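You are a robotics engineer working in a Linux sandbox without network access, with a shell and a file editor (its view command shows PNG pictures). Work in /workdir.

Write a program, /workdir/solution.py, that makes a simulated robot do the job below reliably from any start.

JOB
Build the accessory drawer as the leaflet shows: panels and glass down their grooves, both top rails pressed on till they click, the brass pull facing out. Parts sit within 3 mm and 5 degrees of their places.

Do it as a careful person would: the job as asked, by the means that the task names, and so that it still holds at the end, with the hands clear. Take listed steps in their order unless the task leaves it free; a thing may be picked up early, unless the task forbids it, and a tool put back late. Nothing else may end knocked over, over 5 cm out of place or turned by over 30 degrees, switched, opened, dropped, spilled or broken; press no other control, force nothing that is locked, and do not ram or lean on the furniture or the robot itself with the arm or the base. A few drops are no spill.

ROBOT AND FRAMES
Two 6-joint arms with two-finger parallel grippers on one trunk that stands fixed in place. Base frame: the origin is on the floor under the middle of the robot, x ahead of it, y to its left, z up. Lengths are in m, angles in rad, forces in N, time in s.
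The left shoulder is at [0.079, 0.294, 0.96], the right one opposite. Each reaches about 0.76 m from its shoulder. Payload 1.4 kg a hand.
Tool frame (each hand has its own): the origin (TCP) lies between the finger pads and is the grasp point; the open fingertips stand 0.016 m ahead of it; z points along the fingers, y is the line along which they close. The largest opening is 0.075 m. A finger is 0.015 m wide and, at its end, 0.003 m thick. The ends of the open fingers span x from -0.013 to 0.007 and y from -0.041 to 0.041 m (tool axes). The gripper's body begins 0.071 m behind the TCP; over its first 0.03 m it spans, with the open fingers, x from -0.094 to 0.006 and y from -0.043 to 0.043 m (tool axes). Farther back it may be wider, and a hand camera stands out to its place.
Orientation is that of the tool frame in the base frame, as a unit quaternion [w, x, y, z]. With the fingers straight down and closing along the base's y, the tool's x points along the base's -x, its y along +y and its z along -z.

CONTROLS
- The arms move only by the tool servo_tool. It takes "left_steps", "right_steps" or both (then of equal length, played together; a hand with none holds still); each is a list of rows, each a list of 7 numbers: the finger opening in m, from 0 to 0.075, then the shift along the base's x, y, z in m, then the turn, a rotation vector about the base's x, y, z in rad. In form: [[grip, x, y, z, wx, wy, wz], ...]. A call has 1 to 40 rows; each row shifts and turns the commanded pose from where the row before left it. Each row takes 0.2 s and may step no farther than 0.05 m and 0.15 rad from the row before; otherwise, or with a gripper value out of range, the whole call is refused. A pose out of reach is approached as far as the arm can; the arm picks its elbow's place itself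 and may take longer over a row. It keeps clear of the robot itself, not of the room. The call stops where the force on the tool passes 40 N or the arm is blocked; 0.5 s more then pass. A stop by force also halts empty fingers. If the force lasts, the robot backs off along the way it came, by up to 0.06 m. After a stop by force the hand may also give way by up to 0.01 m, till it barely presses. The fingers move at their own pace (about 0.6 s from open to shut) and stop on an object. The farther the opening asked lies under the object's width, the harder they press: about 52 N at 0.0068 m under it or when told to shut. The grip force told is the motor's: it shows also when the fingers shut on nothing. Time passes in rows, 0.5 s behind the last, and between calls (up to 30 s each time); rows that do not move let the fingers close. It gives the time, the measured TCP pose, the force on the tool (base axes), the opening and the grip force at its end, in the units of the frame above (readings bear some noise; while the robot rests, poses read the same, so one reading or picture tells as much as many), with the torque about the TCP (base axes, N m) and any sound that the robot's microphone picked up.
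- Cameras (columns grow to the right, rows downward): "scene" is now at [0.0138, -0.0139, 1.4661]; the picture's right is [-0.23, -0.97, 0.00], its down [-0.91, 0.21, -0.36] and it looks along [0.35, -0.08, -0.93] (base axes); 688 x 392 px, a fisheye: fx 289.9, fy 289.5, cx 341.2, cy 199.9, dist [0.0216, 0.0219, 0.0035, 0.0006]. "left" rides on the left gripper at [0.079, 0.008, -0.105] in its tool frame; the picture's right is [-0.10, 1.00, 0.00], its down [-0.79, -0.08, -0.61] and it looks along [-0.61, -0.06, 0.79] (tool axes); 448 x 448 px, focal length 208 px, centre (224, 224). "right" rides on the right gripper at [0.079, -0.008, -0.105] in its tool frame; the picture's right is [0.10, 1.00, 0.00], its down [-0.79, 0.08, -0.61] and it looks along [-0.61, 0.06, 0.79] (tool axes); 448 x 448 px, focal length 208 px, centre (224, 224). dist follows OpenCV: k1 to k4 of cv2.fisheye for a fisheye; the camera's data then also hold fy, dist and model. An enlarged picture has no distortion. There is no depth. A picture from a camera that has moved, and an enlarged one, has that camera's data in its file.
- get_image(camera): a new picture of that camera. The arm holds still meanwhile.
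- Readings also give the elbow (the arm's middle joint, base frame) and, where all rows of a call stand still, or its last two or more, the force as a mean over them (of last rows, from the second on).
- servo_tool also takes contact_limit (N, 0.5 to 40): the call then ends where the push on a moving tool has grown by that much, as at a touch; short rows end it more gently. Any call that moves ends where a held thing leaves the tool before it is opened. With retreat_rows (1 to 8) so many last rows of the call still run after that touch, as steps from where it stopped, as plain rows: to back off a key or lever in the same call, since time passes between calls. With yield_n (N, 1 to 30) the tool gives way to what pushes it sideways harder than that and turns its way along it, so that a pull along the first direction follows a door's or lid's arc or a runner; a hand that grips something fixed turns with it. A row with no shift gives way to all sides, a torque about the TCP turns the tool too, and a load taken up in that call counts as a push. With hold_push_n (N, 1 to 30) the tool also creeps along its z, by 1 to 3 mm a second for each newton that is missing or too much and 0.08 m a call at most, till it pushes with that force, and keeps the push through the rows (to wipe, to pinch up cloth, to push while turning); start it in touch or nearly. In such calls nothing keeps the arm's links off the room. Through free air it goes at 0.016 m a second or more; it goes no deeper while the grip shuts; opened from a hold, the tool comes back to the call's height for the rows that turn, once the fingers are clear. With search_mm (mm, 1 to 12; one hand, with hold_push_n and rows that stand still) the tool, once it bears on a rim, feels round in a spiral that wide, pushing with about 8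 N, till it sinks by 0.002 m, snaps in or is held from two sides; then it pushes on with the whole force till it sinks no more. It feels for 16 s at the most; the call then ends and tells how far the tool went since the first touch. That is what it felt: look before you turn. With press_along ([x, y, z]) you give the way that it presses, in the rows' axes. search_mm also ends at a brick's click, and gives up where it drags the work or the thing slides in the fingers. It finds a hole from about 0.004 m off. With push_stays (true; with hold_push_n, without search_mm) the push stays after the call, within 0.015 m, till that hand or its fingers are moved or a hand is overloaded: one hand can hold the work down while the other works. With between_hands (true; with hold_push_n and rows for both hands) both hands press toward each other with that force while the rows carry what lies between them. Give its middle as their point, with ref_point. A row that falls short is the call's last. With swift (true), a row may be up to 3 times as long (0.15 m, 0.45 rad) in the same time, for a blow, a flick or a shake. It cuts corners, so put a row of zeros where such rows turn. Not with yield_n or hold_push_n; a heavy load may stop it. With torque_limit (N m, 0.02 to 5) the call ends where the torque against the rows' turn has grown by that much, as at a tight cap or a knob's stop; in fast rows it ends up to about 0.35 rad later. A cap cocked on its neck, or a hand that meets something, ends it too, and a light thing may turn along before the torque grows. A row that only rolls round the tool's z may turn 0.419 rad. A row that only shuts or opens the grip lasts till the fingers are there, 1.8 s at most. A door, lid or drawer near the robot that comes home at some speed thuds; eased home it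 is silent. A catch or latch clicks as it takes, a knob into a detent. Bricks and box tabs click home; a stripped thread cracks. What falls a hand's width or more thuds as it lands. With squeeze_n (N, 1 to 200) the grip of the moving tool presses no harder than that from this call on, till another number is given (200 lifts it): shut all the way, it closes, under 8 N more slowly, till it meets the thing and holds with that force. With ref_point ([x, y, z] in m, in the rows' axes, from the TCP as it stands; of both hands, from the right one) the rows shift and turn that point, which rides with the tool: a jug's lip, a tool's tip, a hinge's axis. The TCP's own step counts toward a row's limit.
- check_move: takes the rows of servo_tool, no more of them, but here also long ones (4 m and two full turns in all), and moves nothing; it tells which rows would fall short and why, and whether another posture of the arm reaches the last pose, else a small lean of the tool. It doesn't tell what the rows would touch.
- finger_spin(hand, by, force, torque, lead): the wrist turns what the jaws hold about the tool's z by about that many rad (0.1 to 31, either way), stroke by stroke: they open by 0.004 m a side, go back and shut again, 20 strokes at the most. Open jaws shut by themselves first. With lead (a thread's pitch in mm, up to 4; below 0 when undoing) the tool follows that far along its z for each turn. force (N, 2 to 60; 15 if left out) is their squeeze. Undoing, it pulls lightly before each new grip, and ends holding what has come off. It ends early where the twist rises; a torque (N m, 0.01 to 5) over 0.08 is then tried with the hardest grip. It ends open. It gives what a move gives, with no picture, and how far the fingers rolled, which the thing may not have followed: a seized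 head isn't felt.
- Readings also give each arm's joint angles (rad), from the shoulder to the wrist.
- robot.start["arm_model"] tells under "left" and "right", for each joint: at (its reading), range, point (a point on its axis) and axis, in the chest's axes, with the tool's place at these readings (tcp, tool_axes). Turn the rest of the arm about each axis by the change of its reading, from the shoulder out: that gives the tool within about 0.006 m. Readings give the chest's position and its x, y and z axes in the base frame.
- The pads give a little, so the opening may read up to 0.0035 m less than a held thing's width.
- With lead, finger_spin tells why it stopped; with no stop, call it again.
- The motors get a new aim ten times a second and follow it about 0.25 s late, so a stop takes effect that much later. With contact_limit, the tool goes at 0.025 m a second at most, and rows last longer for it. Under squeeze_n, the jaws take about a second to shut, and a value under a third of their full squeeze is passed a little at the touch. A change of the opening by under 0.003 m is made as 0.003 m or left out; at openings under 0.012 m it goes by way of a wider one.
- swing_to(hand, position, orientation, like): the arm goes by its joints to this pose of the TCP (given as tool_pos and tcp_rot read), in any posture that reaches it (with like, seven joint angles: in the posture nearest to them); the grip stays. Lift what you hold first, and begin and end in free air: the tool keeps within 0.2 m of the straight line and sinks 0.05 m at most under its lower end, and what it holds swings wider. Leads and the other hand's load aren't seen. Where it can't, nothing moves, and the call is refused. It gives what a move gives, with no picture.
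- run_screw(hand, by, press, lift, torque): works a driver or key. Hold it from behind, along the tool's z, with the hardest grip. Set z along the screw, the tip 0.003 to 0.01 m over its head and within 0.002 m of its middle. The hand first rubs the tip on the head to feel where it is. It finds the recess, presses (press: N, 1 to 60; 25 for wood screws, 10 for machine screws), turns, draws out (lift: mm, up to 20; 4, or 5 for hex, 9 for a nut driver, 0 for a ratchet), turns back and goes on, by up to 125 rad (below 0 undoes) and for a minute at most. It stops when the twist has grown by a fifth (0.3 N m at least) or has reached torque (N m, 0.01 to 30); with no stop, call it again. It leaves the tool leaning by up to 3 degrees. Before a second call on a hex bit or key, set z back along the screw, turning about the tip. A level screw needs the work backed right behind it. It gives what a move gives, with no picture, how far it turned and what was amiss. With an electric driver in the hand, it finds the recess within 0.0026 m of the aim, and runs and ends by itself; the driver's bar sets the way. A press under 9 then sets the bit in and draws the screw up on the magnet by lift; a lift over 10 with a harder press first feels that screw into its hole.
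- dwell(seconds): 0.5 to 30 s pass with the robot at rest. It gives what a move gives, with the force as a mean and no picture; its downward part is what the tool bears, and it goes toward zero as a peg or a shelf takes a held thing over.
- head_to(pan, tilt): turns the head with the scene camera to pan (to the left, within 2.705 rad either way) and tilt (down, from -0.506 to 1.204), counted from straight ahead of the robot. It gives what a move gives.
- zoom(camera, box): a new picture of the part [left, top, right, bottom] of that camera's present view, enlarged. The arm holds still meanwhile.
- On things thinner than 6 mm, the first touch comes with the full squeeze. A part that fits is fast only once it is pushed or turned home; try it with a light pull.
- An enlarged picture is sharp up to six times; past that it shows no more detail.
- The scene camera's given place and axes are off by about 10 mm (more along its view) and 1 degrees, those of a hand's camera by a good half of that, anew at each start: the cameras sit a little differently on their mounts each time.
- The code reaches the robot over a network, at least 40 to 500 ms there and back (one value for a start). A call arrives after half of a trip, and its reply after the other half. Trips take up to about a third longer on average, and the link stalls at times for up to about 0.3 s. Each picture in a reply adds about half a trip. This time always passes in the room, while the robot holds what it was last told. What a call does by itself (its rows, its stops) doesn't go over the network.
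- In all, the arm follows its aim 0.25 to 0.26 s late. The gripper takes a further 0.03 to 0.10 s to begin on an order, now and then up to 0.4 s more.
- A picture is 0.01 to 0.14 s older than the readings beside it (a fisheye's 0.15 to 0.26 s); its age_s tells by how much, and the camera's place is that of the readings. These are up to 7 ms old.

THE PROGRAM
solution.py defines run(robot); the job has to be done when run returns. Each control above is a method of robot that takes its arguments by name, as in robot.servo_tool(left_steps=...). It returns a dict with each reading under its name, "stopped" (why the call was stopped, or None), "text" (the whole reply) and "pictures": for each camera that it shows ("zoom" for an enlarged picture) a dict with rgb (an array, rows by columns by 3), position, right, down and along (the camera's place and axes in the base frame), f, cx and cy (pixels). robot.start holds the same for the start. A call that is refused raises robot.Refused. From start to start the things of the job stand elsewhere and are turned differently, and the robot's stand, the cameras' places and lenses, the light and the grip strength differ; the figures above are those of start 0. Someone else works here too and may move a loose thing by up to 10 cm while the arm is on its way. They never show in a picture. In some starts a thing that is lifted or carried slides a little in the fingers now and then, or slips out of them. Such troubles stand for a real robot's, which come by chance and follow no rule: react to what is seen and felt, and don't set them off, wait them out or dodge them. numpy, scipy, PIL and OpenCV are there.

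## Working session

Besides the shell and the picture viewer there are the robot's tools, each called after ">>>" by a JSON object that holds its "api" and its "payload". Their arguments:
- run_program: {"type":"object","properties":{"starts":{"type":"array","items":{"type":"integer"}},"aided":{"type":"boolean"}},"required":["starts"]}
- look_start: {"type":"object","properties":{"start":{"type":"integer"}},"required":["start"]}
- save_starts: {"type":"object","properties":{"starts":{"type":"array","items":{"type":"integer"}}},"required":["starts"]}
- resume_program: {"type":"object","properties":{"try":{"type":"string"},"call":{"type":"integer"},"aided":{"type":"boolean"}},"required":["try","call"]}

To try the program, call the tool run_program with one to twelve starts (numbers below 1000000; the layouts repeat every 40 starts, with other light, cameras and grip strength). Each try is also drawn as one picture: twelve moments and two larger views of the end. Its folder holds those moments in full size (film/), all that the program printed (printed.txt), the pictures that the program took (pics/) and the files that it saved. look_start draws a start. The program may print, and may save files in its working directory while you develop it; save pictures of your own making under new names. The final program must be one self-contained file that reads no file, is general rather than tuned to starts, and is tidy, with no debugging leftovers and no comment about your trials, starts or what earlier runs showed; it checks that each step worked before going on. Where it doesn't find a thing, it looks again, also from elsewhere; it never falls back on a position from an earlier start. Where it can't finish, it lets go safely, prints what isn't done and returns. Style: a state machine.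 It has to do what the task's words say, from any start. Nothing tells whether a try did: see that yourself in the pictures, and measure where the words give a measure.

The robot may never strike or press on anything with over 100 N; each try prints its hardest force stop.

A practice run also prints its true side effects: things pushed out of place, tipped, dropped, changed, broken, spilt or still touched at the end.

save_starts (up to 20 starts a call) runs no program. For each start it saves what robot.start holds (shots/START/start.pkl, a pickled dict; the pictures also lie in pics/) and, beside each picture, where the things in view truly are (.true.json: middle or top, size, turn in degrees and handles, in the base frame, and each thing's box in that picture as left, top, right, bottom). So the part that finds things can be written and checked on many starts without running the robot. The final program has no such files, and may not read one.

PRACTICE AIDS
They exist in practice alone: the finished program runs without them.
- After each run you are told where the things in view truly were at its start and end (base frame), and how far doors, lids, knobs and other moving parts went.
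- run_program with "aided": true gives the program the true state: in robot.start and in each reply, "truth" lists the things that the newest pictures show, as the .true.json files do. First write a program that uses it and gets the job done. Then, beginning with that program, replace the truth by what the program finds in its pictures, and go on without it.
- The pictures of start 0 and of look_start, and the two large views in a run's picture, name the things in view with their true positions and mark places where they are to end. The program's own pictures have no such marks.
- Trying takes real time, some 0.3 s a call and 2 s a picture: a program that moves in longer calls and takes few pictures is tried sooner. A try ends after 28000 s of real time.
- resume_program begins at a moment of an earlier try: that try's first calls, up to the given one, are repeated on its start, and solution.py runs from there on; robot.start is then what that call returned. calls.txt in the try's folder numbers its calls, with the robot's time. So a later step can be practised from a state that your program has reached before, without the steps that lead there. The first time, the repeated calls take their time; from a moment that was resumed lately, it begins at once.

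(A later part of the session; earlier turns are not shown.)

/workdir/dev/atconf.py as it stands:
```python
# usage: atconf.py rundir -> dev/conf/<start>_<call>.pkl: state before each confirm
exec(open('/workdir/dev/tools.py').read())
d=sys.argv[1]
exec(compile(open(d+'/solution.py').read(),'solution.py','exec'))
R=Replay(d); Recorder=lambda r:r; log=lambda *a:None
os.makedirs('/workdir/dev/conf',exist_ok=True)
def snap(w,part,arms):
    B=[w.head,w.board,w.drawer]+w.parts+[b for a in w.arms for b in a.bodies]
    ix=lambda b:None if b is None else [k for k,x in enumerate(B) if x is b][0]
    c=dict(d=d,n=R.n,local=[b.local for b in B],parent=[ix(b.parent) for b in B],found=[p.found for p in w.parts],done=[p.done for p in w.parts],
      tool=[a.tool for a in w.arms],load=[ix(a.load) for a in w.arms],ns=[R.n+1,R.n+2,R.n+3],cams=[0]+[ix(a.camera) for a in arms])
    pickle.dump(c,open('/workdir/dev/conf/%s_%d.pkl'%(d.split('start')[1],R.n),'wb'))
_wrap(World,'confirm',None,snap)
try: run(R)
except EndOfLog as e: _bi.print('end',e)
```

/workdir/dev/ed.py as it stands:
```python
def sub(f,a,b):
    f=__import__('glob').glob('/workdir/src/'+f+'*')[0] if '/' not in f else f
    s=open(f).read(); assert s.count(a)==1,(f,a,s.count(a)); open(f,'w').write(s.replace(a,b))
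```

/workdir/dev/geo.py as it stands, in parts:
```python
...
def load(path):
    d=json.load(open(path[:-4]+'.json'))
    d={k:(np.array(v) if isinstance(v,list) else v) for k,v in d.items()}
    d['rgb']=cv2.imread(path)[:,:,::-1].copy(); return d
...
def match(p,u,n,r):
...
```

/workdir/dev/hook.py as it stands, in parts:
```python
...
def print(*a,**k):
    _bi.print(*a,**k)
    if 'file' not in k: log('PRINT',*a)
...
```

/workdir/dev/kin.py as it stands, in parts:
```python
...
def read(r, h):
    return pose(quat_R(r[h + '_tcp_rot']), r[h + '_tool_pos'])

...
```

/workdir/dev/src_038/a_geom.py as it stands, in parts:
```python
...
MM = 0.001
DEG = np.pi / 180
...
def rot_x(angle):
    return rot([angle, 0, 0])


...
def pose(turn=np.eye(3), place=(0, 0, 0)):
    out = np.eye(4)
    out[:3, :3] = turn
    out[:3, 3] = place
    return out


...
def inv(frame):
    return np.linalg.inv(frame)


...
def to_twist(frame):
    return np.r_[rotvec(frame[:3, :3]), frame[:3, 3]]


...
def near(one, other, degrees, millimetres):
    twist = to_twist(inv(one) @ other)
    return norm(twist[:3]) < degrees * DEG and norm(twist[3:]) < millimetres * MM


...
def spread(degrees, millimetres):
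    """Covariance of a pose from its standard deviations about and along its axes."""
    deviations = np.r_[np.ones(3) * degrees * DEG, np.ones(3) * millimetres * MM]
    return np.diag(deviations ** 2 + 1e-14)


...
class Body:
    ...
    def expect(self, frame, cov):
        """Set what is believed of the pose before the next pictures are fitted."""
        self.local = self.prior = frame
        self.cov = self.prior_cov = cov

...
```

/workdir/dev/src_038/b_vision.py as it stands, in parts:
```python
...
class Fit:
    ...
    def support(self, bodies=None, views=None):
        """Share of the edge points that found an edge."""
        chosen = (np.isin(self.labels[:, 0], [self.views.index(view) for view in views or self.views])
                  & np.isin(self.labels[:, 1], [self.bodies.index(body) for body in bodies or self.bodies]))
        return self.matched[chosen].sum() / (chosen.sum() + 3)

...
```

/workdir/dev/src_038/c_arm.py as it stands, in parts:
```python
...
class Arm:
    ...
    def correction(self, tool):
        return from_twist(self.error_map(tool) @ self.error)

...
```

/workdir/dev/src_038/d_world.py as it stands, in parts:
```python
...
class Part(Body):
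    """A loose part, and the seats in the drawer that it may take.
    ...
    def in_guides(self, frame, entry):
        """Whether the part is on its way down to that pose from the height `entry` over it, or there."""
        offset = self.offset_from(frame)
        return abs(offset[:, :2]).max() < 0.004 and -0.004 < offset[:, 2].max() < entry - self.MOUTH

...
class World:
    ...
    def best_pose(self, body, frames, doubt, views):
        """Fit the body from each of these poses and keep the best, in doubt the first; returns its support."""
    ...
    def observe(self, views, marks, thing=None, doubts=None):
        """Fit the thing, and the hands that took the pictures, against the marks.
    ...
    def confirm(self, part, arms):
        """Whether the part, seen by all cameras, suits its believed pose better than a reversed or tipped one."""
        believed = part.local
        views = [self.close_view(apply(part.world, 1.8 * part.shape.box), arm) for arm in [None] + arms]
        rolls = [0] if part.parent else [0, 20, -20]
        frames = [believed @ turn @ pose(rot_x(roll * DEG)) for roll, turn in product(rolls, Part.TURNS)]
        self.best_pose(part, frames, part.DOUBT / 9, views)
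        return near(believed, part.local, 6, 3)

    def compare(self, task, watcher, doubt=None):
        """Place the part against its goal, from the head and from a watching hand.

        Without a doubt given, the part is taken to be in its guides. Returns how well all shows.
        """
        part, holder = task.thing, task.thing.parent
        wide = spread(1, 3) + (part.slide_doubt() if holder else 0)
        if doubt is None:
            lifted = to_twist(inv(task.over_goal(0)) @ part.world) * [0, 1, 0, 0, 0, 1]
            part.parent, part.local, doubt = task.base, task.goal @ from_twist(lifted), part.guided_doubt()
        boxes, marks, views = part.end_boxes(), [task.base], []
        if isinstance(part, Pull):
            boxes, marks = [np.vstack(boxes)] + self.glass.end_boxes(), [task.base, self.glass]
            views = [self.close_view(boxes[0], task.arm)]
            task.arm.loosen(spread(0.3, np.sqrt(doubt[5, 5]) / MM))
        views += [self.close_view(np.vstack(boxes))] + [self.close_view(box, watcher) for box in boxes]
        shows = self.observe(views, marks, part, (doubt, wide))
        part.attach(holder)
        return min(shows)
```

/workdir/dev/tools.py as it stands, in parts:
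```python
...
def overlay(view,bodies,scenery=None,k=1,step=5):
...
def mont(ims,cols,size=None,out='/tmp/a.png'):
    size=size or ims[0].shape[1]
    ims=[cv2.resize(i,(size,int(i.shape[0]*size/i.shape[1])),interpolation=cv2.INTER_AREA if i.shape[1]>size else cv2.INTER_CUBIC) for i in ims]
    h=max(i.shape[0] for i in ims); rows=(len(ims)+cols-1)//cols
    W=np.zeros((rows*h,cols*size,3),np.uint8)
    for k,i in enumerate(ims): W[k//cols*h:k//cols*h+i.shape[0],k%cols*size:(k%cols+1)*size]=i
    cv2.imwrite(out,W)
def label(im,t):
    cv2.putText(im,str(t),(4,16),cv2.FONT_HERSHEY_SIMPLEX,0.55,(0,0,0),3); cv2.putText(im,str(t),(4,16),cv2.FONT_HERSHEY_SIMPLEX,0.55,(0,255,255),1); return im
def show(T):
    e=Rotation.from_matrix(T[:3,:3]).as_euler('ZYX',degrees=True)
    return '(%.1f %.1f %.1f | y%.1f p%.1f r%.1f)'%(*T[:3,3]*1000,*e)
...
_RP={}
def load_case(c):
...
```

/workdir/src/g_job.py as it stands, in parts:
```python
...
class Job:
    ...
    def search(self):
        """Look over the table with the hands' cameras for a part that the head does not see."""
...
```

```bash
cd /workdir && export OMP_NUM_THREADS=1 && (nohup sh -c 'for r in 036_start128 038_start152 037_start142 035_start113 035_start119; do python dev/atconf.py runs/$r; done' >/tmp/conf.log 2>&1 &) ; cat > dev/conf1.py <<'E'
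exec(open('/workdir/dev/tools.py').read())
ims=[]
for f in sys.argv[1:]:
    c=pickle.load(open('dev/conf/%s.pkl'%f,'rb')); w,B,views=load_case(c); part=w.parts[-1]; believed=part.local
    for turn in Part.TURNS:
        part.expect(believed@turn,part.DOUBT/9)
        fit=w.fit(views,[part],[part]).search(-np.inf)
        print(f,'%.2f'%fit.support(),['%.2f(%d)'%(fit.support(None,[v]),(fit.labels[:,0]==k).sum()) for k,v in enumerate(views)],show(part.world),end=' | own: ')
        joint=part.local
        ims+=[label(overlay(v,[part],fit.scenery,step=4),f) for v in views]
        for v in views:
            part.expect(joint,spread(1,1))
            print('%.2f'%w.fit([v],[part],[part]).search(0.9).support(),end=' ')
        print()
mont(ims,6,260)
E
python dev/conf1.py 153_448 124_415 124_510 153_538
```

```text
153_448 0.62 ['0.53(148)', '0.77(201)', '0.51(192)'] (356.4 -13.7 872.1 | y-131.4 p0.2 r-2.8) | own: 0.58 0.80 0.51 
153_448 0.52 ['0.30(163)', '0.87(217)', '0.31(198)'] (356.5 -14.0 872.3 | y47.7 p0.1 r0.9) | own: 0.78 0.86 0.83 
124_415 0.65 ['0.00(0)', '0.86(232)', '0.40(193)'] (319.8 21.8 867.6 | y-155.2 p0.2 r0.7) | own: 0.00 0.86 0.74 
124_415 0.71 ['0.00(0)', '0.85(232)', '0.53(184)'] (319.7 21.7 867.4 | y24.8 p0.3 r-0.6) | own: 0.00 0.84 0.54 
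124_510 0.76 ['0.00(0)', '0.89(220)', '0.58(187)'] (319.7 22.7 872.2 | y-155.0 p-1.4 r0.5) | own: 0.00 0.90 0.74 
124_510 0.65 ['0.00(0)', '0.83(221)', '0.43(184)'] (319.2 22.5 871.4 | y25.0 p0.4 r-0.3) | own: 0.00 0.85 0.47 
153_538 0.86 ['0.00(0)', '0.92(214)', '0.79(212)'] (355.0 -12.0 874.9 | y-131.7 p1.7 r-1.9) | own: 0.00 0.93 0.79 
153_538 0.59 ['0.00(0)', '0.76(213)', '0.41(215)'] (355.0 -12.0 874.9 | y48.3 p-1.7 r1.7) | own: 0.00 0.75 0.44 
```

View /tmp/a.png

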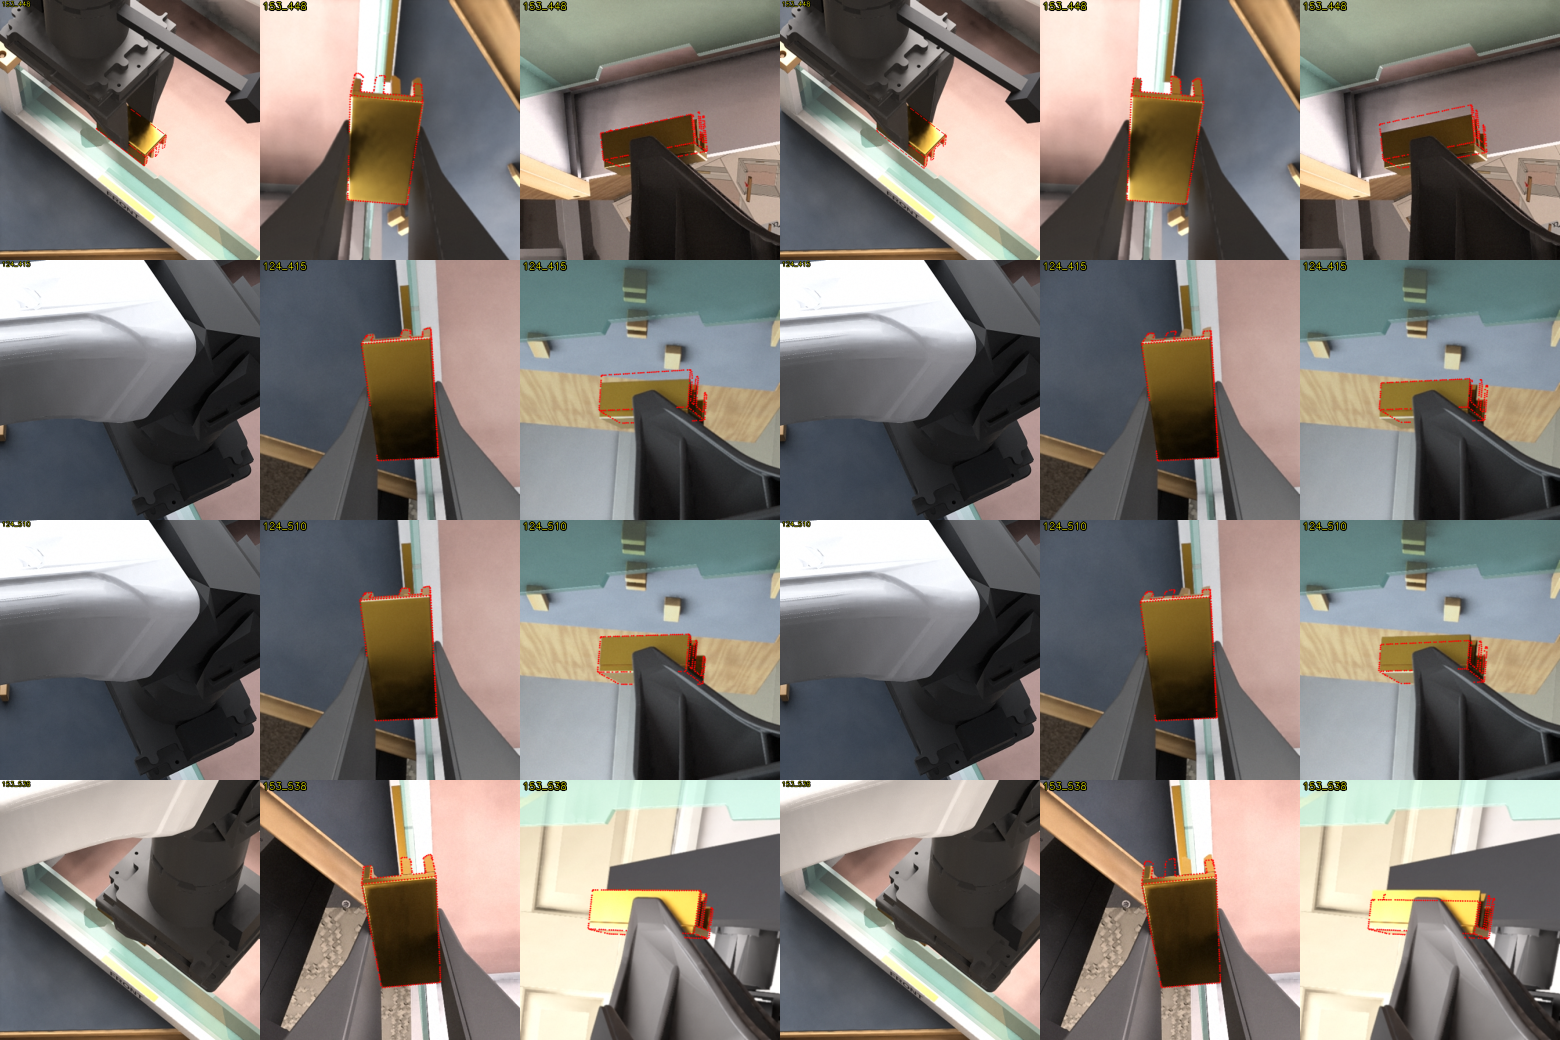

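```bash
cd /workdir && cat > /tmp/s.py <<'E'
import glob,re
for d in sorted(glob.glob('runs/03[4-8]_*')):
    L=open(d+'/dbg.txt').read().split('\n'); on=False; out=[]
    for l in L:
        if 'TELL_WAY' in l: on=True
        m=re.match(r'\d+ \d+s ([A-Z_]+)',l)
        if m and on:
            if m[1] in('LOOK_ROUND',): on=False; out.append('|')
            else: out.append(m[1][:3])
        m=re.search(r' T (\d+)/(\d+)/(\d+)/\d+/\d+',l)
        if m and on: out.append(m[3])
    v=[int(x) for x in out if x.isdigit()]
    if v and min(v)<68: print(d[5:],' '.join(out))
E
python /tmp/s.py; python dev/track.py runs/036_start128 pull | tail -22; grep -n "def loosen" -A8 src/c_arm.py src/a_geom.py;  grep -n "def learn" -A14 src/c_arm.py; grep -n "def predict" -A10 src/c_arm.py
```

```text
035_start114 TEL 80 ALI 82 79 ENT 80 LOW 80 REL CHE 63 |
035_start116 TEL 82 ALI 84 86 83 ENT 85 LOW 66 REL CHE 78 |
035_start117 TEL 74 ALI 78 78 80 ENT 77 LOW 49 REL CHE 67 |
035_start119 TEL 58 ALI 64 89 85 ENT 91 LOW 83 REL CHE 55 |
036_start124 TEL 38 PUT LAY REL | TEL 35 PUT LAY REL | TEL 60 ALI 71 70 ENT 70 LOW 74 REL CHE 65 |
036_start125 TEL 72 ALI 65 60 ENT 62 LOW 61 59 REL CHE 83 |
036_start126 TEL 63 ALI 80 80 ENT 78 LOW 74 REL CHE 81 |
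036_start128 TEL 44 ALI 53 55 56 55 66 57 66 58 71 ENT 45 LOW 60 REL CHE 73 |
036_start130 TEL 71 ALI 79 65 ENT 66 LOW 75 73 REL CHE 89 |
036_start131 TEL 65 ALI 60 62 61 ENT 61 LOW 64 60 REL CHE 74 |
036_start132 TEL 67 ALI 78 75 80 ENT 75 LOW 77 REL CHE 82 |
037_start126 TEL 80 ALI 82 76 79 ENT 78 LOW 57 REL CHE 84 |
037_start138 TEL 71 ALI 69 70 ENT 71 LOW 74 REL CHE 66 |
037_start145 TEL 75 ALI 73 71 68 ENT 72 LOW 72 REL CHE 54 |
038_start147 TEL 80 ALI 82 80 83 82 82 ENT 82 LOW 83 REL CHE 56 |
038_start149 TEL 85 ALI 85 84 85 ENT 84 86 LOW 87 REL CHE 64 |
038_start150 TEL 71 ALI 71 66 70 66 ENT 68 LOW 72 REL CHE 84 |
038_start152 TEL 71 70 ALI 80 80 67 57 49 ENT 89 ALI 68 44 47 ENT 57 61 83 REC REG CAR WAT TEL 24 ALI 20 27 29 ENT 35 LOW 35 REL CHE 51 |
038_start153 TEL 51 ALI 46 57 58 ENT 65 LOW 54 REL CHE 36 37 REC | TEL 76 ALI 76 75 73 ENT 76 79 LOW 76 REL CHE 84 |
038_start154 TEL 80 ALI 78 74 67 ENT 61 LOW 62 REL CHE 71 |
038_start157 TEL 71 ALI 76 76 ENT 69 LOW 65 REL CHE 64 |
422 [([0.308, 0.191, 0.765], -179.0, 17)]
423 [([0.309, 0.191, 0.757], -179.0, 17)]
424 [([0.309, 0.19, 0.757], -179.0, 17)]
425 [([0.309, 0.19, 0.756], -179.0, 16)]
450 [([0.31, 0.19, 0.782], -179.0, 16)]
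454 [([0.425, -0.118, 0.898], 16.0, 2)]
455 [([0.426, -0.119, 0.865], 17.0, 1)]
456 [([0.425, -0.119, 0.865], 17.0, 1)]
475 [([0.426, -0.121, 0.851], 17.0, 1)]
481 [([0.425, -0.122, 0.846], 17.0, 0)]
487 [([0.426, -0.123, 0.851], 17.0, 1)]
493 [([0.426, -0.12, 0.841], 17.0, 1)]
499 [([0.428, -0.123, 0.852], 17.0, 1)]
500 [([0.428, -0.122, 0.851], 17.0, 1)]
505 [([0.426, -0.119, 0.84], 17.0, 1)]
510 [([0.426, -0.119, 0.841], 17.0, 1)]
511 [([0.428, -0.124, 0.854], 17.0, 1)]
517 [([0.426, -0.12, 0.841], 17.0, 1)]
523 [([0.427, -0.121, 0.834], 17.0, 0)]
529 [([0.427, -0.121, 0.825], 17.0, 0)]
535 [([0.427, -0.121, 0.825], 17.0, 1)]
536 [([0.427, -0.122, 0.824], 17.0, 4)]
src/c_arm.py:145:    def loosen(self, cov):
src/c_arm.py-146-        self.error_cov[18:, 18:] += cov
src/c_arm.py-147-        self.predict()
src/c_arm.py-148-
src/c_arm.py-149-    def learn(self):
src/c_arm.py-150-        """Take the hand's fitted pose into the error model."""
src/c_arm.py-151-        hand, effect = self.hand, self.error_map(self.tool)
src/c_arm.py-152-        self.error_cov[18:, 18:] += hand.prior_cov - effect @ self.error_cov @ effect.T
src/c_arm.py-153-        gain = self.error_cov @ effect.T @ inv(hand.prior_cov)
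--
src/a_geom.py:303:    def loosen(self, cov):
src/a_geom.py-304-        self.expect(self.local, self.cov + cov)
src/a_geom.py-305-
src/a_geom.py-306-    def attach(self, parent):
src/a_geom.py-307-        frame = self.world if parent is None else inv(parent.world) @ self.world
src/a_geom.py-308-        self.parent = parent
src/a_geom.py-309-        self.expect(frame, self.cov)
src/a_geom.py-310-
src/a_geom.py-311-    def rides_on(self, other):
149:    def learn(self):
150-        """Take the hand's fitted pose into the error model."""
151-        hand, effect = self.hand, self.error_map(self.tool)
152-        self.error_cov[18:, 18:] += hand.prior_cov - effect @ self.error_cov @ effect.T
153-        gain = self.error_cov @ effect.T @ inv(hand.prior_cov)
154-        self.error = self.error + gain @ (to_twist(inv(self.tool) @ hand.local) - to_twist(inv(self.tool) @ hand.prior))
155-        self.error_cov = self.error_cov + gain @ (hand.cov - hand.prior_cov) @ gain.T
156-        self.error_cov = (self.error_cov + self.error_cov.T) / 2
157-        self.loosen(0.02 * self.DRIFT)
158-
159-    def hull(self, opening):
160-        """Points on the gripper, in the tool's frame."""
161-        return np.vstack([f.shape.hull + [0, s * opening / 2, 0] for f, s in zip(self.fingers, (1, -1))]
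162-                         + [self.hand.shape.hull, apply(self.camera.local, self.camera.shape.hull)])
163-
141:    def predict(self):
142-        effect = self.error_map(self.tool)
143-        self.hand.expect(self.tool @ self.correction(self.tool), effect @ self.error_cov @ effect.T)
144-
145-    def loosen(self, cov):
146-        self.error_cov[18:, 18:] += cov
147-        self.predict()
148-
149-    def learn(self):
150-        """Take the hand's fitted pose into the error model."""
151-        hand, effect = self.hand, self.error_map(self.tool)
```

```bash
cd /workdir && export OMP_NUM_THREADS=1 && ls dev/conf; cat /tmp/conf.log; cat > dev/conf2.py <<'E'
exec(open('/workdir/dev/tools.py').read())
for f in sorted(glob.glob('dev/conf/*.pkl')):
    _RP.clear()
    c=pickle.load(open(f,'rb')); w,B,views=load_case(c); part=w.parts[-1]; believed=part.local
    rolls=[0] if part.parent else [0,20,-20]
    frames = [believed @ turn @ pose(rot_x(roll * DEG)) for roll, turn in product(rolls, Part.TURNS)]
    t=time.time()
    S=np.array([[w.best_pose(part,[fr],spread(1.5,2.5),[v]) for v in views] for fr in frames])
    m=S.sum(1); k=1+m[1:].argmax()
    print(f[9:-4],'held' if part.parent else 'set ',S[0].round(2),'vs',k,S[k].round(2),'margin %.2f'%(m[0]-m[k]),'%.1fs'%(time.time()-t),end=' ')
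    if part.parent:
        part.local=frames[m.argmax()]; h=part.parent; h.expect(h.local,spread(0.4,3)); z=part.world
        fit=w.fit(views[::2],[part],[h]).search(0.75)
        print('prefit %.2f'%fit.support(),(part.world-z)[:3,3].round(4)/MM,end='')
    print()
E
python dev/conf2.py
```

```text
124_415.pkl
124_463.pkl
124_510.pkl
124_544.pkl
128_466.pkl
128_542.pkl
153_448.pkl
153_538.pkl
153_584.pkl
approach: the brass pull is not where it was seen
The drawer is built.
124_415 held [0.   0.86 0.74] vs 1 [0.   0.84 0.54] margin 0.21 1.0s prefit 0.69 [-0.1  2.2  3.2]
124_463 held [0.   0.86 0.73] vs 1 [0.   0.85 0.55] margin 0.18 0.9s prefit 0.68 [0.  2.4 3.3]
124_510 held [0.   0.86 0.74] vs 1 [0.   0.85 0.54] margin 0.22 0.9s prefit 0.70 [-0.   1.9  0.2]
124_544 set  [0.   0.87 0.87] vs 1 [0.   0.88 0.56] margin 0.31 3.8s 
128_466 held [0.   0.92 0.81] vs 1 [0.   0.94 0.5 ] margin 0.29 0.6s prefit 0.77 [-0.1  1.1  3.5]
128_542 set  [0.   0.96 0.95] vs 1 [0.   0.83 0.71] margin 0.38 4.1s 
153_448 held [0.63 0.8  0.58] vs 1 [0.87 0.86 0.84] margin -0.56 1.0s prefit 0.76 [-0.3  0.5  4.5]
153_538 held [0.   0.93 0.78] vs 1 [0.   0.8  0.45] margin 0.47 0.6s prefit 0.78 [ 0.2 -0.3  0.1]
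153_584 set  [0.82 0.88 0.87] vs 1 [0.6  0.89 0.67] margin 0.40 5.8s 
```

```bash
cd /workdir && export OMP_NUM_THREADS=1 && python - <<'E'
exec(open('dev/ed.py').read())
sub('c_', "to_twist(inv(self.tool) @ hand.prior))", "to_twist(self.correction(self.tool)))")
sub('d_', '''        """Whether the part, seen by all cameras, suits its believed pose better than a reversed or tipped one."""
''', '''        """Whether the part suits its believed pose better than a reversed or tipped one; each camera judges alone."""
''')
sub('d_', '''        self.best_pose(part, frames, part.DOUBT / 9, views)
        return near(believed, part.local, 6, 3)
''', '''        votes = [sum(self.best_pose(part, [frame], spread(1.5, 2.5), [view]) for view in views) for frame in frames]
        self.best_pose(part, [frames[np.argmax(votes)]], part.DOUBT / 9, views)
        return near(believed, part.local, 6, 3)

    def place_by_load(self, arm, views):
        """A hand sees its own height badly, so it is first put where other cameras see its load."""
        hand = arm.hand
        seen = self.fit(views, [arm.load], [hand]).search(0.75).support() > 0.6
        hand.expect(hand.local if seen else hand.prior, hand.prior_cov)
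''')
sub('d_', '''        shows = self.observe(views, marks, part, (doubt, wide))
''', '''        if isinstance(part, Pull) and part.parent is task.arm.hand and watcher is not task.arm:
            self.place_by_load(task.arm, views[1:3])
        shows = self.observe(views, marks, part, (doubt, wide))
''')
E
sed -n 95,160p src/c_arm.py; python dev/conf2.py
```

```text
    def elbow_is_out(self, tool):
        """Whether the elbow keeps away from the trunk at this tool pose, and on the way there from rest."""
        x, y, _ = np.array([self.joint_frames(angles)[2, :3, 3] for angles in np.linspace(self.solve(tool), self.rest_angles, 5)]).T
        return (x[0] > 0.08 or abs(y[0]) > 0.22) and (abs(y) > 0.16 - 0.9 * x).all()

    def within_reach(self, tool):
        """Joint angles for the reading that brings the hand truly nearest to this pose."""
        return self.nearest_angles(self.reading_for(tool))

    def nearest_angles(self, tool):
        """Joint angles for this reading, or for the nearest that the joints allow."""
        angles, bounds = self.solve(tool), (self.limits + [0.02, -0.02]).T
        if self.room(angles) > 0.02:
            return angles
        return least_squares(lambda tried: to_twist(inv(tool) @ self.tool_at(tried)) * np.repeat([0.15, 1], 3),
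                             np.clip(angles, *bounds), bounds=bounds, method='dogbox', max_nfev=8).x

    def tool_at(self, angles):
        return self.joint_frames(angles)[-1]

    def error_map(self, tool):
        """How joint, base, tool and passing errors displace the tool, in its own axes."""
        return np.hstack([twist_map(pose(tool[:3, :3])) @ self.jacobian(self.solve(tool)),
                          twist_map(shift(-0.4, 0, -BOARD_TOP) @ tool), np.eye(6), np.eye(6)])

    def correction(self, tool):
        return from_twist(self.error_map(tool) @ self.error)

    def reading_for(self, tool):
        """The reading at which the hand truly is at this pose."""
        return tool @ inv(self.correction(tool @ inv(self.correction(tool))))

    def update(self, reading):
        self.tool = self.told(reading)
        self.opening = reading[self.name + '_opening']
        before, self.angles = self.angles, self.solve(self.tool)
        kept = np.r_[np.ones(18), np.full(6, np.exp(-norm(self.angles - before) / 0.5))]
        self.error = self.error * kept
        self.error_cov = self.error_cov * np.outer(kept, kept)
        self.error_cov[18:, 18:] += self.DRIFT * (1.001 - kept[-1] ** 2)
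        for finger, s in zip(self.fingers, (1, -1)):
            finger.local = shift(y=s * self.opening / 2)
        for link, frame in zip(self.links, self.joint_frames(self.angles)[1:]):
            link.local = frame
        self.predict()

    def predict(self):
        effect = self.error_map(self.tool)
        self.hand.expect(self.tool @ self.correction(self.tool), effect @ self.error_cov @ effect.T)

    def loosen(self, cov):
        self.error_cov[18:, 18:] += cov
        self.predict()

    def learn(self):
        """Take the hand's fitted pose into the error model."""
        hand, effect = self.hand, self.error_map(self.tool)
        self.error_cov[18:, 18:] += hand.prior_cov - effect @ self.error_cov @ effect.T
        gain = self.error_cov @ effect.T @ inv(hand.prior_cov)
        self.error = self.error + gain @ (to_twist(inv(self.tool) @ hand.local) - to_twist(self.correction(self.tool)))
        self.error_cov = self.error_cov + gain @ (hand.cov - hand.prior_cov) @ gain.T
        self.error_cov = (self.error_cov + self.error_cov.T) / 2
        self.loosen(0.02 * self.DRIFT)

    def hull(self, opening):
        """Points on the gripper, in the tool's frame."""
124_415 held [0.   0.86 0.74] vs 1 [0.   0.84 0.54] margin 0.21 1.0s prefit 0.69 [-0.1  2.2  3.2]
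124_463 held [0.   0.86 0.73] vs 1 [0.   0.85 0.55] margin 0.18 0.9s prefit 0.68 [0.  2.4 3.3]
124_510 held [0.   0.86 0.74] vs 1 [0.   0.85 0.54] margin 0.22 0.9s prefit 0.70 [-0.   1.9  0.2]
124_544 set  [0.   0.87 0.87] vs 1 [0.   0.88 0.56] margin 0.31 3.6s 
128_466 held [0.   0.92 0.81] vs 1 [0.   0.94 0.5 ] margin 0.29 0.5s prefit 0.77 [-0.1  1.1  3.5]
128_542 set  [0.   0.96 0.95] vs 1 [0.   0.83 0.71] margin 0.38 4.0s 
153_448 held [0.63 0.8  0.58] vs 1 [0.87 0.86 0.84] margin -0.56 1.0s prefit 0.76 [-0.3  0.5  4.5]
153_538 held [0.   0.93 0.78] vs 1 [0.   0.8  0.45] margin 0.47 0.6s prefit 0.78 [ 0.2 -0.3  0.1]
153_584 set  [0.82 0.88 0.87] vs 1 [0.6  0.89 0.67] margin 0.40 5.5s 
```

```bash
cd /workdir && export OMP_NUM_THREADS=1 && cat > /tmp/s.py <<'E'
import glob,re
for d in sorted(glob.glob('runs/03[0-8]_*/dbg.txt')):
    t=st=''
    for l in open(d):
        if l.startswith('TASK'): t=l[5:22]
        m=re.match(r'\d+ \d+s ([A-Z_]+)',l)
        if m: st=l.strip()
        m=re.search(r'OFF \[(.*?)\]',l)
        if m:
            v=[float(x) for x in m[1].split()]
            if max(v[2],v[5])<-1.5: print(d[5:-8],t,st,v)
E
python /tmp/s.py; sed -i 's/and -0.004 < offset\[:, 2\].max() < entry/and -0.003 < offset[:, 2].max() < entry/' src/d_world.py; cat dev/mk; sh dev/mk; ls dev/conf
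```

```text
036_start128 brass pull left t 528 591s LOWER [0.5, -0.2, -4.2, 0.4, -0.2, -3.7]
038_start152 brass pull left t 579 895s LOWER [-0.1, 0.0, -3.1, -0.1, -0.1, -3.1]
038_start153 brass pull right  474 698s LOWER [0.0, 0.0, -4.0, 0.0, -0.2, -4.0]
#!/bin/sh
cd /workdir; cat src/*.py dev/rec.py dev/hook.py $@ > solution.py; python3 -m pyflakes solution.py 2>/dev/null; python3 -c "import runpy; runpy.run_path('solution.py')"
124_415.pkl
124_463.pkl
124_510.pkl
124_544.pkl
128_466.pkl
128_542.pkl
152_457.pkl
153_448.pkl
153_538.pkl
153_584.pkl
```

```bash
cd /workdir && pkill -f atconf; pkill -f "for r in"; sleep 1; pkill -f atconf; rm -rf dev/src_039; cp -r src dev/src_039
df -h /workdir | tail -1; du -sh runs
```

```text
/dev/vda        252G   30G   52G  37% /
27G	runs
```

>>> {"api": "run_program", "payload": {"starts": [124,128,152,153,159,160,161,162,163,164,165,166], "aided": true}}

```text
start 124: the program ran to its end; ended at 761 s after 625 calls; force stops 0; side effects: none; picture: runs/039_start124/film.png
truly, at the start (base frame, m): drawer floor middle [0.389, -0.028, 0.796], turned -179.0 degrees; side panel middle [0.397, 0.141, 0.784], turned -89.0 degrees; side panel middle [0.396, 0.206, 0.784], turned -89.0 degrees; back panel middle [0.371, -0.355, 0.784], turned 1.0 degrees; glass pane middle [0.37, -0.29, 0.784], turned 1.0 degrees; brass pull middle [0.246, 0.304, 0.756], turned 25.0 degrees; top rail middle [0.414, 0.359, 0.754], turned -112.0 degrees; top rail middle [0.337, -0.415, 0.762], turned -89.0 degrees; grey work board middle [0.369, -0.075, 0.752], turned -89.0 degrees; white lounge t-shirt middle [0.688, -0.133, 0.784], its own corners (two of the hem, then the upper outer ends) [[0.782, -0.125, 0.743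], [0.678, -0.151, 0.742], [0.769, -0.004, 0.752], [0.757, -0.192, 0.741]], the middle of its top edge [0.578, -0.101, 0.745], 12% lying open
truly, at the end (base frame, m): drawer floor middle [0.361, -0.08, 0.796], turned -156.0 degrees; side panel middle [0.234, -0.137, 0.8], turned -156.0 degrees; side panel middle [0.487, -0.022, 0.8], turned -156.0 degrees; back panel middle [0.401, -0.17, 0.8], turned 24.0 degrees; glass pane middle [0.319, 0.011, 0.8], turned 24.0 degrees; brass pull middle [0.317, 0.017, 0.824], turned -156.0 degrees; top rail middle [0.488, -0.022, 0.842], turned -156.0 degrees; top rail middle [0.234, -0.137, 0.842], turned 24.0 degrees
enter: the first top rail does not go in
lift: the left arm was stopped: stopped in row 5 (left hand): the held thing left the tool; the commanded pose is now the measured one
The drawer is built.

start 128: the program ran to its end; ended at 520 s after 459 calls; force stops 0; side effects: none; picture: runs/039_start128/film.png
truly, at the start (base frame, m): drawer floor middle [0.396, -0.02, 0.796], turned 17.0 degrees; side panel middle [0.415, 0.176, 0.784], turned -89.0 degrees; side panel middle [0.414, 0.241, 0.784], turned -89.0 degrees; back panel middle [0.389, -0.319, 0.784], turned 1.0 degrees; glass pane middle [0.389, -0.254, 0.784], turned 1.0 degrees; brass pull middle [0.251, 0.167, 0.756], turned -168.0 degrees; top rail middle [0.397, 0.392, 0.755], turned -131.0 degrees; top rail middle [0.39, -0.472, 0.755], turned -155.0 degrees; grey work board middle [0.387, -0.039, 0.752], turned -89.0 degrees; olive lounge shorts middle [0.699, 0.185, 0.77], its own corners (two of the hem, then the upper outer ends) [[0.748, 0.176, 0.741], [0.744, 0.287, 0.741], [0.627, 0.31, 0.744],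 [0.602, 0.168, 0.743]], the middle of its top edge [0.676, 0.266, 0.741], 19% lying open
truly, at the end (base frame, m): drawer floor middle [0.396, -0.02, 0.796], turned 17.0 degrees; side panel middle [0.528, 0.021, 0.8], turned -163.0 degrees; side panel middle [0.262, -0.06, 0.8], turned -163.0 degrees; back panel middle [0.367, 0.074, 0.8], turned 17.0 degrees; glass pane middle [0.425, -0.115, 0.8], turned 17.0 degrees; brass pull middle [0.427, -0.122, 0.824], turned 17.0 degrees; top rail middle [0.528, 0.021, 0.842], turned -163.0 degrees; top rail middle [0.263, -0.061, 0.842], turned 17.0 degrees
The drawer is built.

start 152: the program ran to its end; ended at 897 s after 516 calls; force stops 0; side effects: none; picture: runs/039_start152/film.png
truly, at the start (base frame, m): drawer floor middle [0.565, 0.099, 0.796], turned 180.0 degrees; side panel middle [0.554, 0.237, 0.784], turned -89.0 degrees; side panel middle [0.553, 0.302, 0.784], turned -89.0 degrees; back panel middle [0.532, -0.258, 0.784], turned 1.0 degrees; glass pane middle [0.531, -0.193, 0.784], turned 1.0 degrees; brass pull middle [0.354, 0.346, 0.756], turned -18.0 degrees; top rail middle [0.561, 0.424, 0.758], turned 60.0 degrees; top rail middle [0.497, -0.328, 0.762], turned 92.0 degrees; grey work board middle [0.527, 0.022, 0.752], turned -89.0 degrees
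truly, at the end (base frame, m): drawer floor middle [0.473, 0.028, 0.796], turned -124.0 degrees; side panel middle [0.395, -0.086, 0.8], turned -124.0 degrees; side panel middle [0.551, 0.144, 0.8], turned -124.0 degrees; back panel middle [0.556, -0.027, 0.8], turned 56.0 degrees; glass pane middle [0.391, 0.084, 0.8], turned 56.0 degrees; brass pull middle [0.386, 0.088, 0.824], turned -124.0 degrees; top rail middle [0.551, 0.143, 0.842], turned 56.0 degrees; top rail middle [0.395, -0.087, 0.842], turned 56.0 degrees
The drawer is built.

start 153: the program ran to its end; ended at 785 s after 554 calls; force stops 0; side effects: none; picture: runs/039_start153/film.png
truly, at the start (base frame, m): drawer floor middle [0.475, -0.073, 0.796], turned -89.0 degrees; side panel middle [0.501, 0.143, 0.784], turned -89.0 degrees; side panel middle [0.5, 0.208, 0.784], turned -89.0 degrees; back panel middle [0.48, -0.353, 0.784], turned 1.0 degrees; glass pane middle [0.478, -0.288, 0.784], turned 1.0 degrees; brass pull middle [0.327, 0.061, 0.756], turned 125.0 degrees; top rail middle [0.536, 0.32, 0.754], turned -111.0 degrees; top rail middle [0.482, -0.518, 0.755], turned 35.0 degrees; grey work board middle [0.475, -0.073, 0.752], turned -89.0 degrees
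truly, at the end (base frame, m): drawer floor middle [0.425, -0.078, 0.796], turned -132.0 degrees; side panel middle [0.518, 0.024, 0.8], turned -132.0 degrees; back panel middle [0.498, -0.144, 0.8], turned 48.0 degrees; glass pane middle [0.35, -0.012, 0.8], turned 48.0 degrees; brass pull middle [0.345, -0.007, 0.824], turned -132.0 degrees; top rail middle [0.518, 0.025, 0.842], turned -132.0 degrees; top rail middle [0.331, -0.181, 0.842], turned 48.0 degrees
The drawer is built.

start 159: the program ran to its end; ended at 821 s after 448 calls; force stops 0; side effects: none; picture: runs/039_start159/film.png
truly, at the start (base frame, m): drawer floor middle [0.418, -0.139, 0.796], turned -91.0 degrees; side panel middle [0.451, 0.076, 0.784], turned -91.0 degrees; side panel middle [0.452, 0.141, 0.784], turned -91.0 degrees; back panel middle [0.415, -0.419, 0.784], turned -1.0 degrees; glass pane middle [0.416, -0.354, 0.784], turned -1.0 degrees; brass pull middle [0.252, -0.16, 0.756], turned 163.0 degrees; top rail middle [0.511, 0.25, 0.76], turned 116.0 degrees; top rail middle [0.452, -0.572, 0.756], turned -21.0 degrees; grey work board middle [0.418, -0.139, 0.752], turned -91.0 degrees
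truly, at the end (base frame, m): drawer floor middle [0.418, -0.139, 0.796], turned -91.0 degrees; side panel middle [0.416, -0.277, 0.8], turned -91.0 degrees; side panel middle [0.421, 0.0, 0.8], turned -91.0 degrees; back panel middle [0.517, -0.14, 0.8], turned 89.0 degrees; glass pane middle [0.319, -0.137, 0.8], turned 89.0 degrees; brass pull middle [0.312, -0.137, 0.824], turned -91.0 degrees; top rail middle [0.42, 0.0, 0.842], turned 89.0 degrees; top rail middle [0.417, -0.278, 0.842], turned 89.0 degrees
The drawer is built.

start 160: the program ran to its end; ended at 690 s after 563 calls; force stops 0; side effects: none; picture: runs/039_start160/film.png
truly, at the start (base frame, m): drawer floor middle [0.565, 0.002, 0.796], turned -85.0 degrees; side panel middle [0.561, 0.221, 0.784], turned -91.0 degrees; side panel middle [0.562, 0.286, 0.784], turned -91.0 degrees; back panel middle [0.526, -0.273, 0.784], turned -1.0 degrees; glass pane middle [0.526, -0.208, 0.784], turned -1.0 degrees; brass pull middle [0.368, 0.165, 0.756], turned 153.0 degrees; top rail middle [0.587, 0.441, 0.754], turned -157.0 degrees; top rail middle [0.532, -0.431, 0.754], turned 68.0 degrees; grey work board middle [0.529, 0.007, 0.752], turned -91.0 degrees
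truly, at the end (base frame, m): drawer floor middle [0.528, 0.009, 0.796], turned -127.0 degrees; side panel middle [0.443, -0.102, 0.8], turned -127.0 degrees; side panel middle [0.612, 0.119, 0.8], turned -127.0 degrees; back panel middle [0.607, -0.051, 0.8], turned 53.0 degrees; glass pane middle [0.448, 0.069, 0.8], turned 53.0 degrees; brass pull middle [0.443, 0.073, 0.824], turned -127.0 degrees; top rail middle [0.612, 0.119, 0.842], turned -128.0 degrees; top rail middle [0.443, -0.102, 0.842], turned 52.0 degrees
The drawer is built.

start 161: the program ran to its end; ended at 642 s after 529 calls; force stops 0; side effects: none; picture: runs/039_start161/film.png
truly, at the start (base frame, m): drawer floor middle [0.478, -0.057, 0.796], turned -87.0 degrees; side panel middle [0.458, 0.181, 0.784], turned -89.0 degrees; side panel middle [0.457, 0.246, 0.784], turned -89.0 degrees; back panel middle [0.437, -0.314, 0.784], turned 1.0 degrees; glass pane middle [0.436, -0.249, 0.784], turned 1.0 degrees; brass pull middle [0.256, -0.067, 0.755], turned -118.0 degrees; top rail middle [0.423, 0.38, 0.757], turned 125.0 degrees; top rail middle [0.444, -0.435, 0.759], turned 61.0 degrees; grey work board middle [0.432, -0.034, 0.752], turned -89.0 degrees
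truly, at the end (base frame, m): drawer floor middle [0.382, -0.037, 0.796], turned -123.0 degrees; side panel middle [0.308, -0.154, 0.8], turned -123.0 degrees; side panel middle [0.458, 0.08, 0.8], turned -123.0 degrees; back panel middle [0.466, -0.089, 0.8], turned 57.0 degrees; glass pane middle [0.299, 0.017, 0.8], turned 57.0 degrees; brass pull middle [0.293, 0.02, 0.824], turned -123.0 degrees; top rail middle [0.458, 0.08, 0.842], turned 57.0 degrees; top rail middle [0.307, -0.153, 0.842], turned 57.0 degrees
The drawer is built.

start 162: the program ran to its end; ended at 566 s after 467 calls; force stops 0; side effects: none; picture: runs/039_start162/film.png
truly, at the start (base frame, m): drawer floor middle [0.423, -0.042, 0.796], turned -91.0 degrees; side panel middle [0.458, 0.172, 0.784], turned -91.0 degrees; side panel middle [0.46, 0.237, 0.784], turned -91.0 degrees; back panel middle [0.416, -0.322, 0.784], turned -1.0 degrees; glass pane middle [0.418, -0.257, 0.784], turned -1.0 degrees; brass pull middle [0.32, 0.222, 0.756], turned -78.0 degrees; top rail middle [0.44, 0.322, 0.762], turned 76.0 degrees; top rail middle [0.446, -0.467, 0.756], turned -121.0 degrees; grey work board middle [0.423, -0.042, 0.752], turned -91.0 degrees
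truly, at the end (base frame, m): drawer floor middle [0.399, -0.042, 0.796], turned -128.0 degrees; side panel middle [0.313, -0.151, 0.8], turned -128.0 degrees; side panel middle [0.484, 0.068, 0.8], turned -128.0 degrees; back panel middle [0.478, -0.102, 0.8], turned 52.0 degrees; glass pane middle [0.321, 0.02, 0.8], turned 52.0 degrees; brass pull middle [0.315, 0.023, 0.824], turned -128.0 degrees; top rail middle [0.484, 0.068, 0.842], turned 52.0 degrees; top rail middle [0.314, -0.151, 0.842], turned -128.0 degrees
The drawer is built.

start 163: the program ran to its end; ended at 625 s after 563 calls; force stops 0; side effects: none; picture: runs/039_start163/film.png
truly, at the start (base frame, m): drawer floor middle [0.425, -0.141, 0.796], turned -91.0 degrees; side panel middle [0.457, 0.074, 0.784], turned -91.0 degrees; side panel middle [0.458, 0.139, 0.784], turned -91.0 degrees; back panel middle [0.422, -0.421, 0.784], turned -1.0 degrees; glass pane middle [0.423, -0.356, 0.784], turned -1.0 degrees; brass pull middle [0.269, -0.2, 0.756], turned -47.0 degrees; top rail middle [0.426, 0.286, 0.756], turned 124.0 degrees; top rail middle [0.386, -0.567, 0.754], turned 62.0 degrees; grey work board middle [0.425, -0.141, 0.752], turned -91.0 degrees; white lounge t-shirt middle [0.738, -0.233, 0.784], its own corners (two of the hem, then the upper outer ends) [[0.832, -0.225, 0.743], [0.728, -0.251, 0.742], [0.819, -0.104, 0.752], [0.807, -0.292, 0.741]], the middle of its top edge [0.628, -0.201, 0.745], 12% lying open
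truly, at the end (base frame, m): drawer floor middle [0.424, -0.138, 0.796], turned -47.0 degrees; side panel middle [0.518, -0.24, 0.8], turned -47.0 degrees; side panel middle [0.33, -0.036, 0.8], turned -47.0 degrees; back panel middle [0.497, -0.071, 0.8], turned -47.0 degrees; glass pane middle [0.35, -0.205, 0.8], turned -47.0 degrees; brass pull middle [0.345, -0.21, 0.824], turned -47.0 degrees; top rail middle [0.329, -0.036, 0.842], turned 133.0 degrees; top rail middle [0.518, -0.24, 0.842], turned -47.0 degrees
carry: the right arm was stopped: stopped in row 7 (right hand): the held thing left the tool; the commanded pose is now the measured one
The drawer is built.

start 164: the program ran to its end; ended at 722 s after 554 calls; force stops 0; side effects: none; picture: runs/039_start164/film.png
truly, at the start (base frame, m): drawer floor middle [0.389, -0.028, 0.796], turned -179.0 degrees; side panel middle [0.397, 0.141, 0.784], turned -89.0 degrees; side panel middle [0.396, 0.206, 0.784], turned -89.0 degrees; back panel middle [0.371, -0.354, 0.784], turned 1.0 degrees; glass pane middle [0.371, -0.289, 0.784], turned 1.0 degrees; brass pull middle [0.246, 0.305, 0.756], turned 25.0 degrees; top rail middle [0.414, 0.359, 0.754], turned -112.0 degrees; top rail middle [0.337, -0.415, 0.762], turned -89.0 degrees; grey work board middle [0.369, -0.074, 0.752], turned -89.0 degrees; white lounge t-shirt middle [0.688, -0.132, 0.784], its own corners (two of the hem, then the upper outer ends) [[0.782, -0.124, 0.743], [0.678, -0.15, 0.742], [0.769, -0.003, 0.752], [0.757, -0.192, 0.741]], the middle of its top edge [0.578, -0.1, 0.745], 12% lying open; olive lounge shorts middle [0.699, 0.185, 0.77], its own corners (two of the hem, then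 the upper outer ends) [[0.748, 0.176, 0.741], [0.744, 0.287, 0.741], [0.627, 0.31, 0.744], [0.602, 0.168, 0.743]], the middle of its top edge [0.676, 0.266, 0.741], 19% lying open
truly, at the end (base frame, m): drawer floor middle [0.363, -0.08, 0.796], turned -155.0 degrees; side panel middle [0.237, -0.139, 0.8], turned -155.0 degrees; side panel middle [0.489, -0.022, 0.8], turned -155.0 degrees; back panel middle [0.404, -0.17, 0.8], turned 25.0 degrees; glass pane middle [0.321, 0.01, 0.8], turned 25.0 degrees; brass pull middle [0.319, 0.016, 0.824], turned -155.0 degrees; top rail middle [0.489, -0.022, 0.842], turned -155.0 degrees; top rail middle [0.237, -0.138, 0.842], turned -155.0 degrees
approach: the brass pull is not where it was seen
The drawer is built.

start 165: the program ran to its end; ended at 503 s after 415 calls; force stops 0; side effects: none; picture: runs/039_start165/film.png
truly, at the start (base frame, m): drawer floor middle [0.429, -0.092, 0.796], turned -91.0 degrees; side panel middle [0.463, 0.123, 0.784], turned -91.0 degrees; side panel middle [0.463, 0.188, 0.784], turned -91.0 degrees; back panel middle [0.425, -0.372, 0.784], turned -1.0 degrees; glass pane middle [0.426, -0.307, 0.784], turned -1.0 degrees; brass pull middle [0.274, 0.118, 0.758], turned -154.0 degrees; top rail middle [0.459, 0.319, 0.758], turned 35.0 degrees; top rail middle [0.454, -0.451, 0.762], turned -105.0 degrees; grey work board middle [0.429, -0.092, 0.752], turned -91.0 degrees
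truly, at the end (base frame, m): drawer floor middle [0.429, -0.092, 0.796], turned -91.0 degrees; side panel middle [0.429, -0.231, 0.8], turned -91.0 degrees; side panel middle [0.431, 0.047, 0.8], turned -91.0 degrees; back panel middle [0.529, -0.093, 0.8], turned 89.0 degrees; glass pane middle [0.33, -0.09, 0.8], turned 89.0 degrees; brass pull middle [0.323, -0.091, 0.824], turned -91.0 degrees; top rail middle [0.431, 0.047, 0.842], turned 89.0 degrees; top rail middle [0.427, -0.231, 0.842], turned -91.0 degrees
The drawer is built.

start 166: the program ran to its end; ended at 683 s after 484 calls; force stops 0; side effects: none; picture: runs/039_start166/film.png
truly, at the start (base frame, m): drawer floor middle [0.54, -0.123, 0.796], turned -90.0 degrees; side panel middle [0.57, 0.092, 0.784], turned -90.0 degrees; side panel middle [0.569, 0.157, 0.784], turned -90.0 degrees; back panel middle [0.54, -0.403, 0.784], turned 0.0 degrees; glass pane middle [0.54, -0.338, 0.784], turned 0.0 degrees; brass pull middle [0.51, 0.288, 0.756], turned -113.0 degrees; top rail middle [0.539, 0.232, 0.762], turned -90.0 degrees; top rail middle [0.493, -0.452, 0.76], turned -95.0 degrees; grey work board middle [0.54, -0.123, 0.752], turned -90.0 degrees
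truly, at the end (base frame, m): drawer floor middle [0.485, -0.109, 0.796], turned -105.0 degrees; side panel middle [0.448, -0.243, 0.8], turned -105.0 degrees; side panel middle [0.522, 0.024, 0.8], turned -105.0 degrees; back panel middle [0.581, -0.134, 0.8], turned 75.0 degrees; glass pane middle [0.389, -0.083, 0.8], turned 75.0 degrees; brass pull middle [0.383, -0.081, 0.824], turned -105.0 degrees; top rail middle [0.522, 0.025, 0.842], turned -105.0 degrees; top rail middle [0.449, -0.243, 0.842], turned -105.0 degrees
The drawer is built.
```

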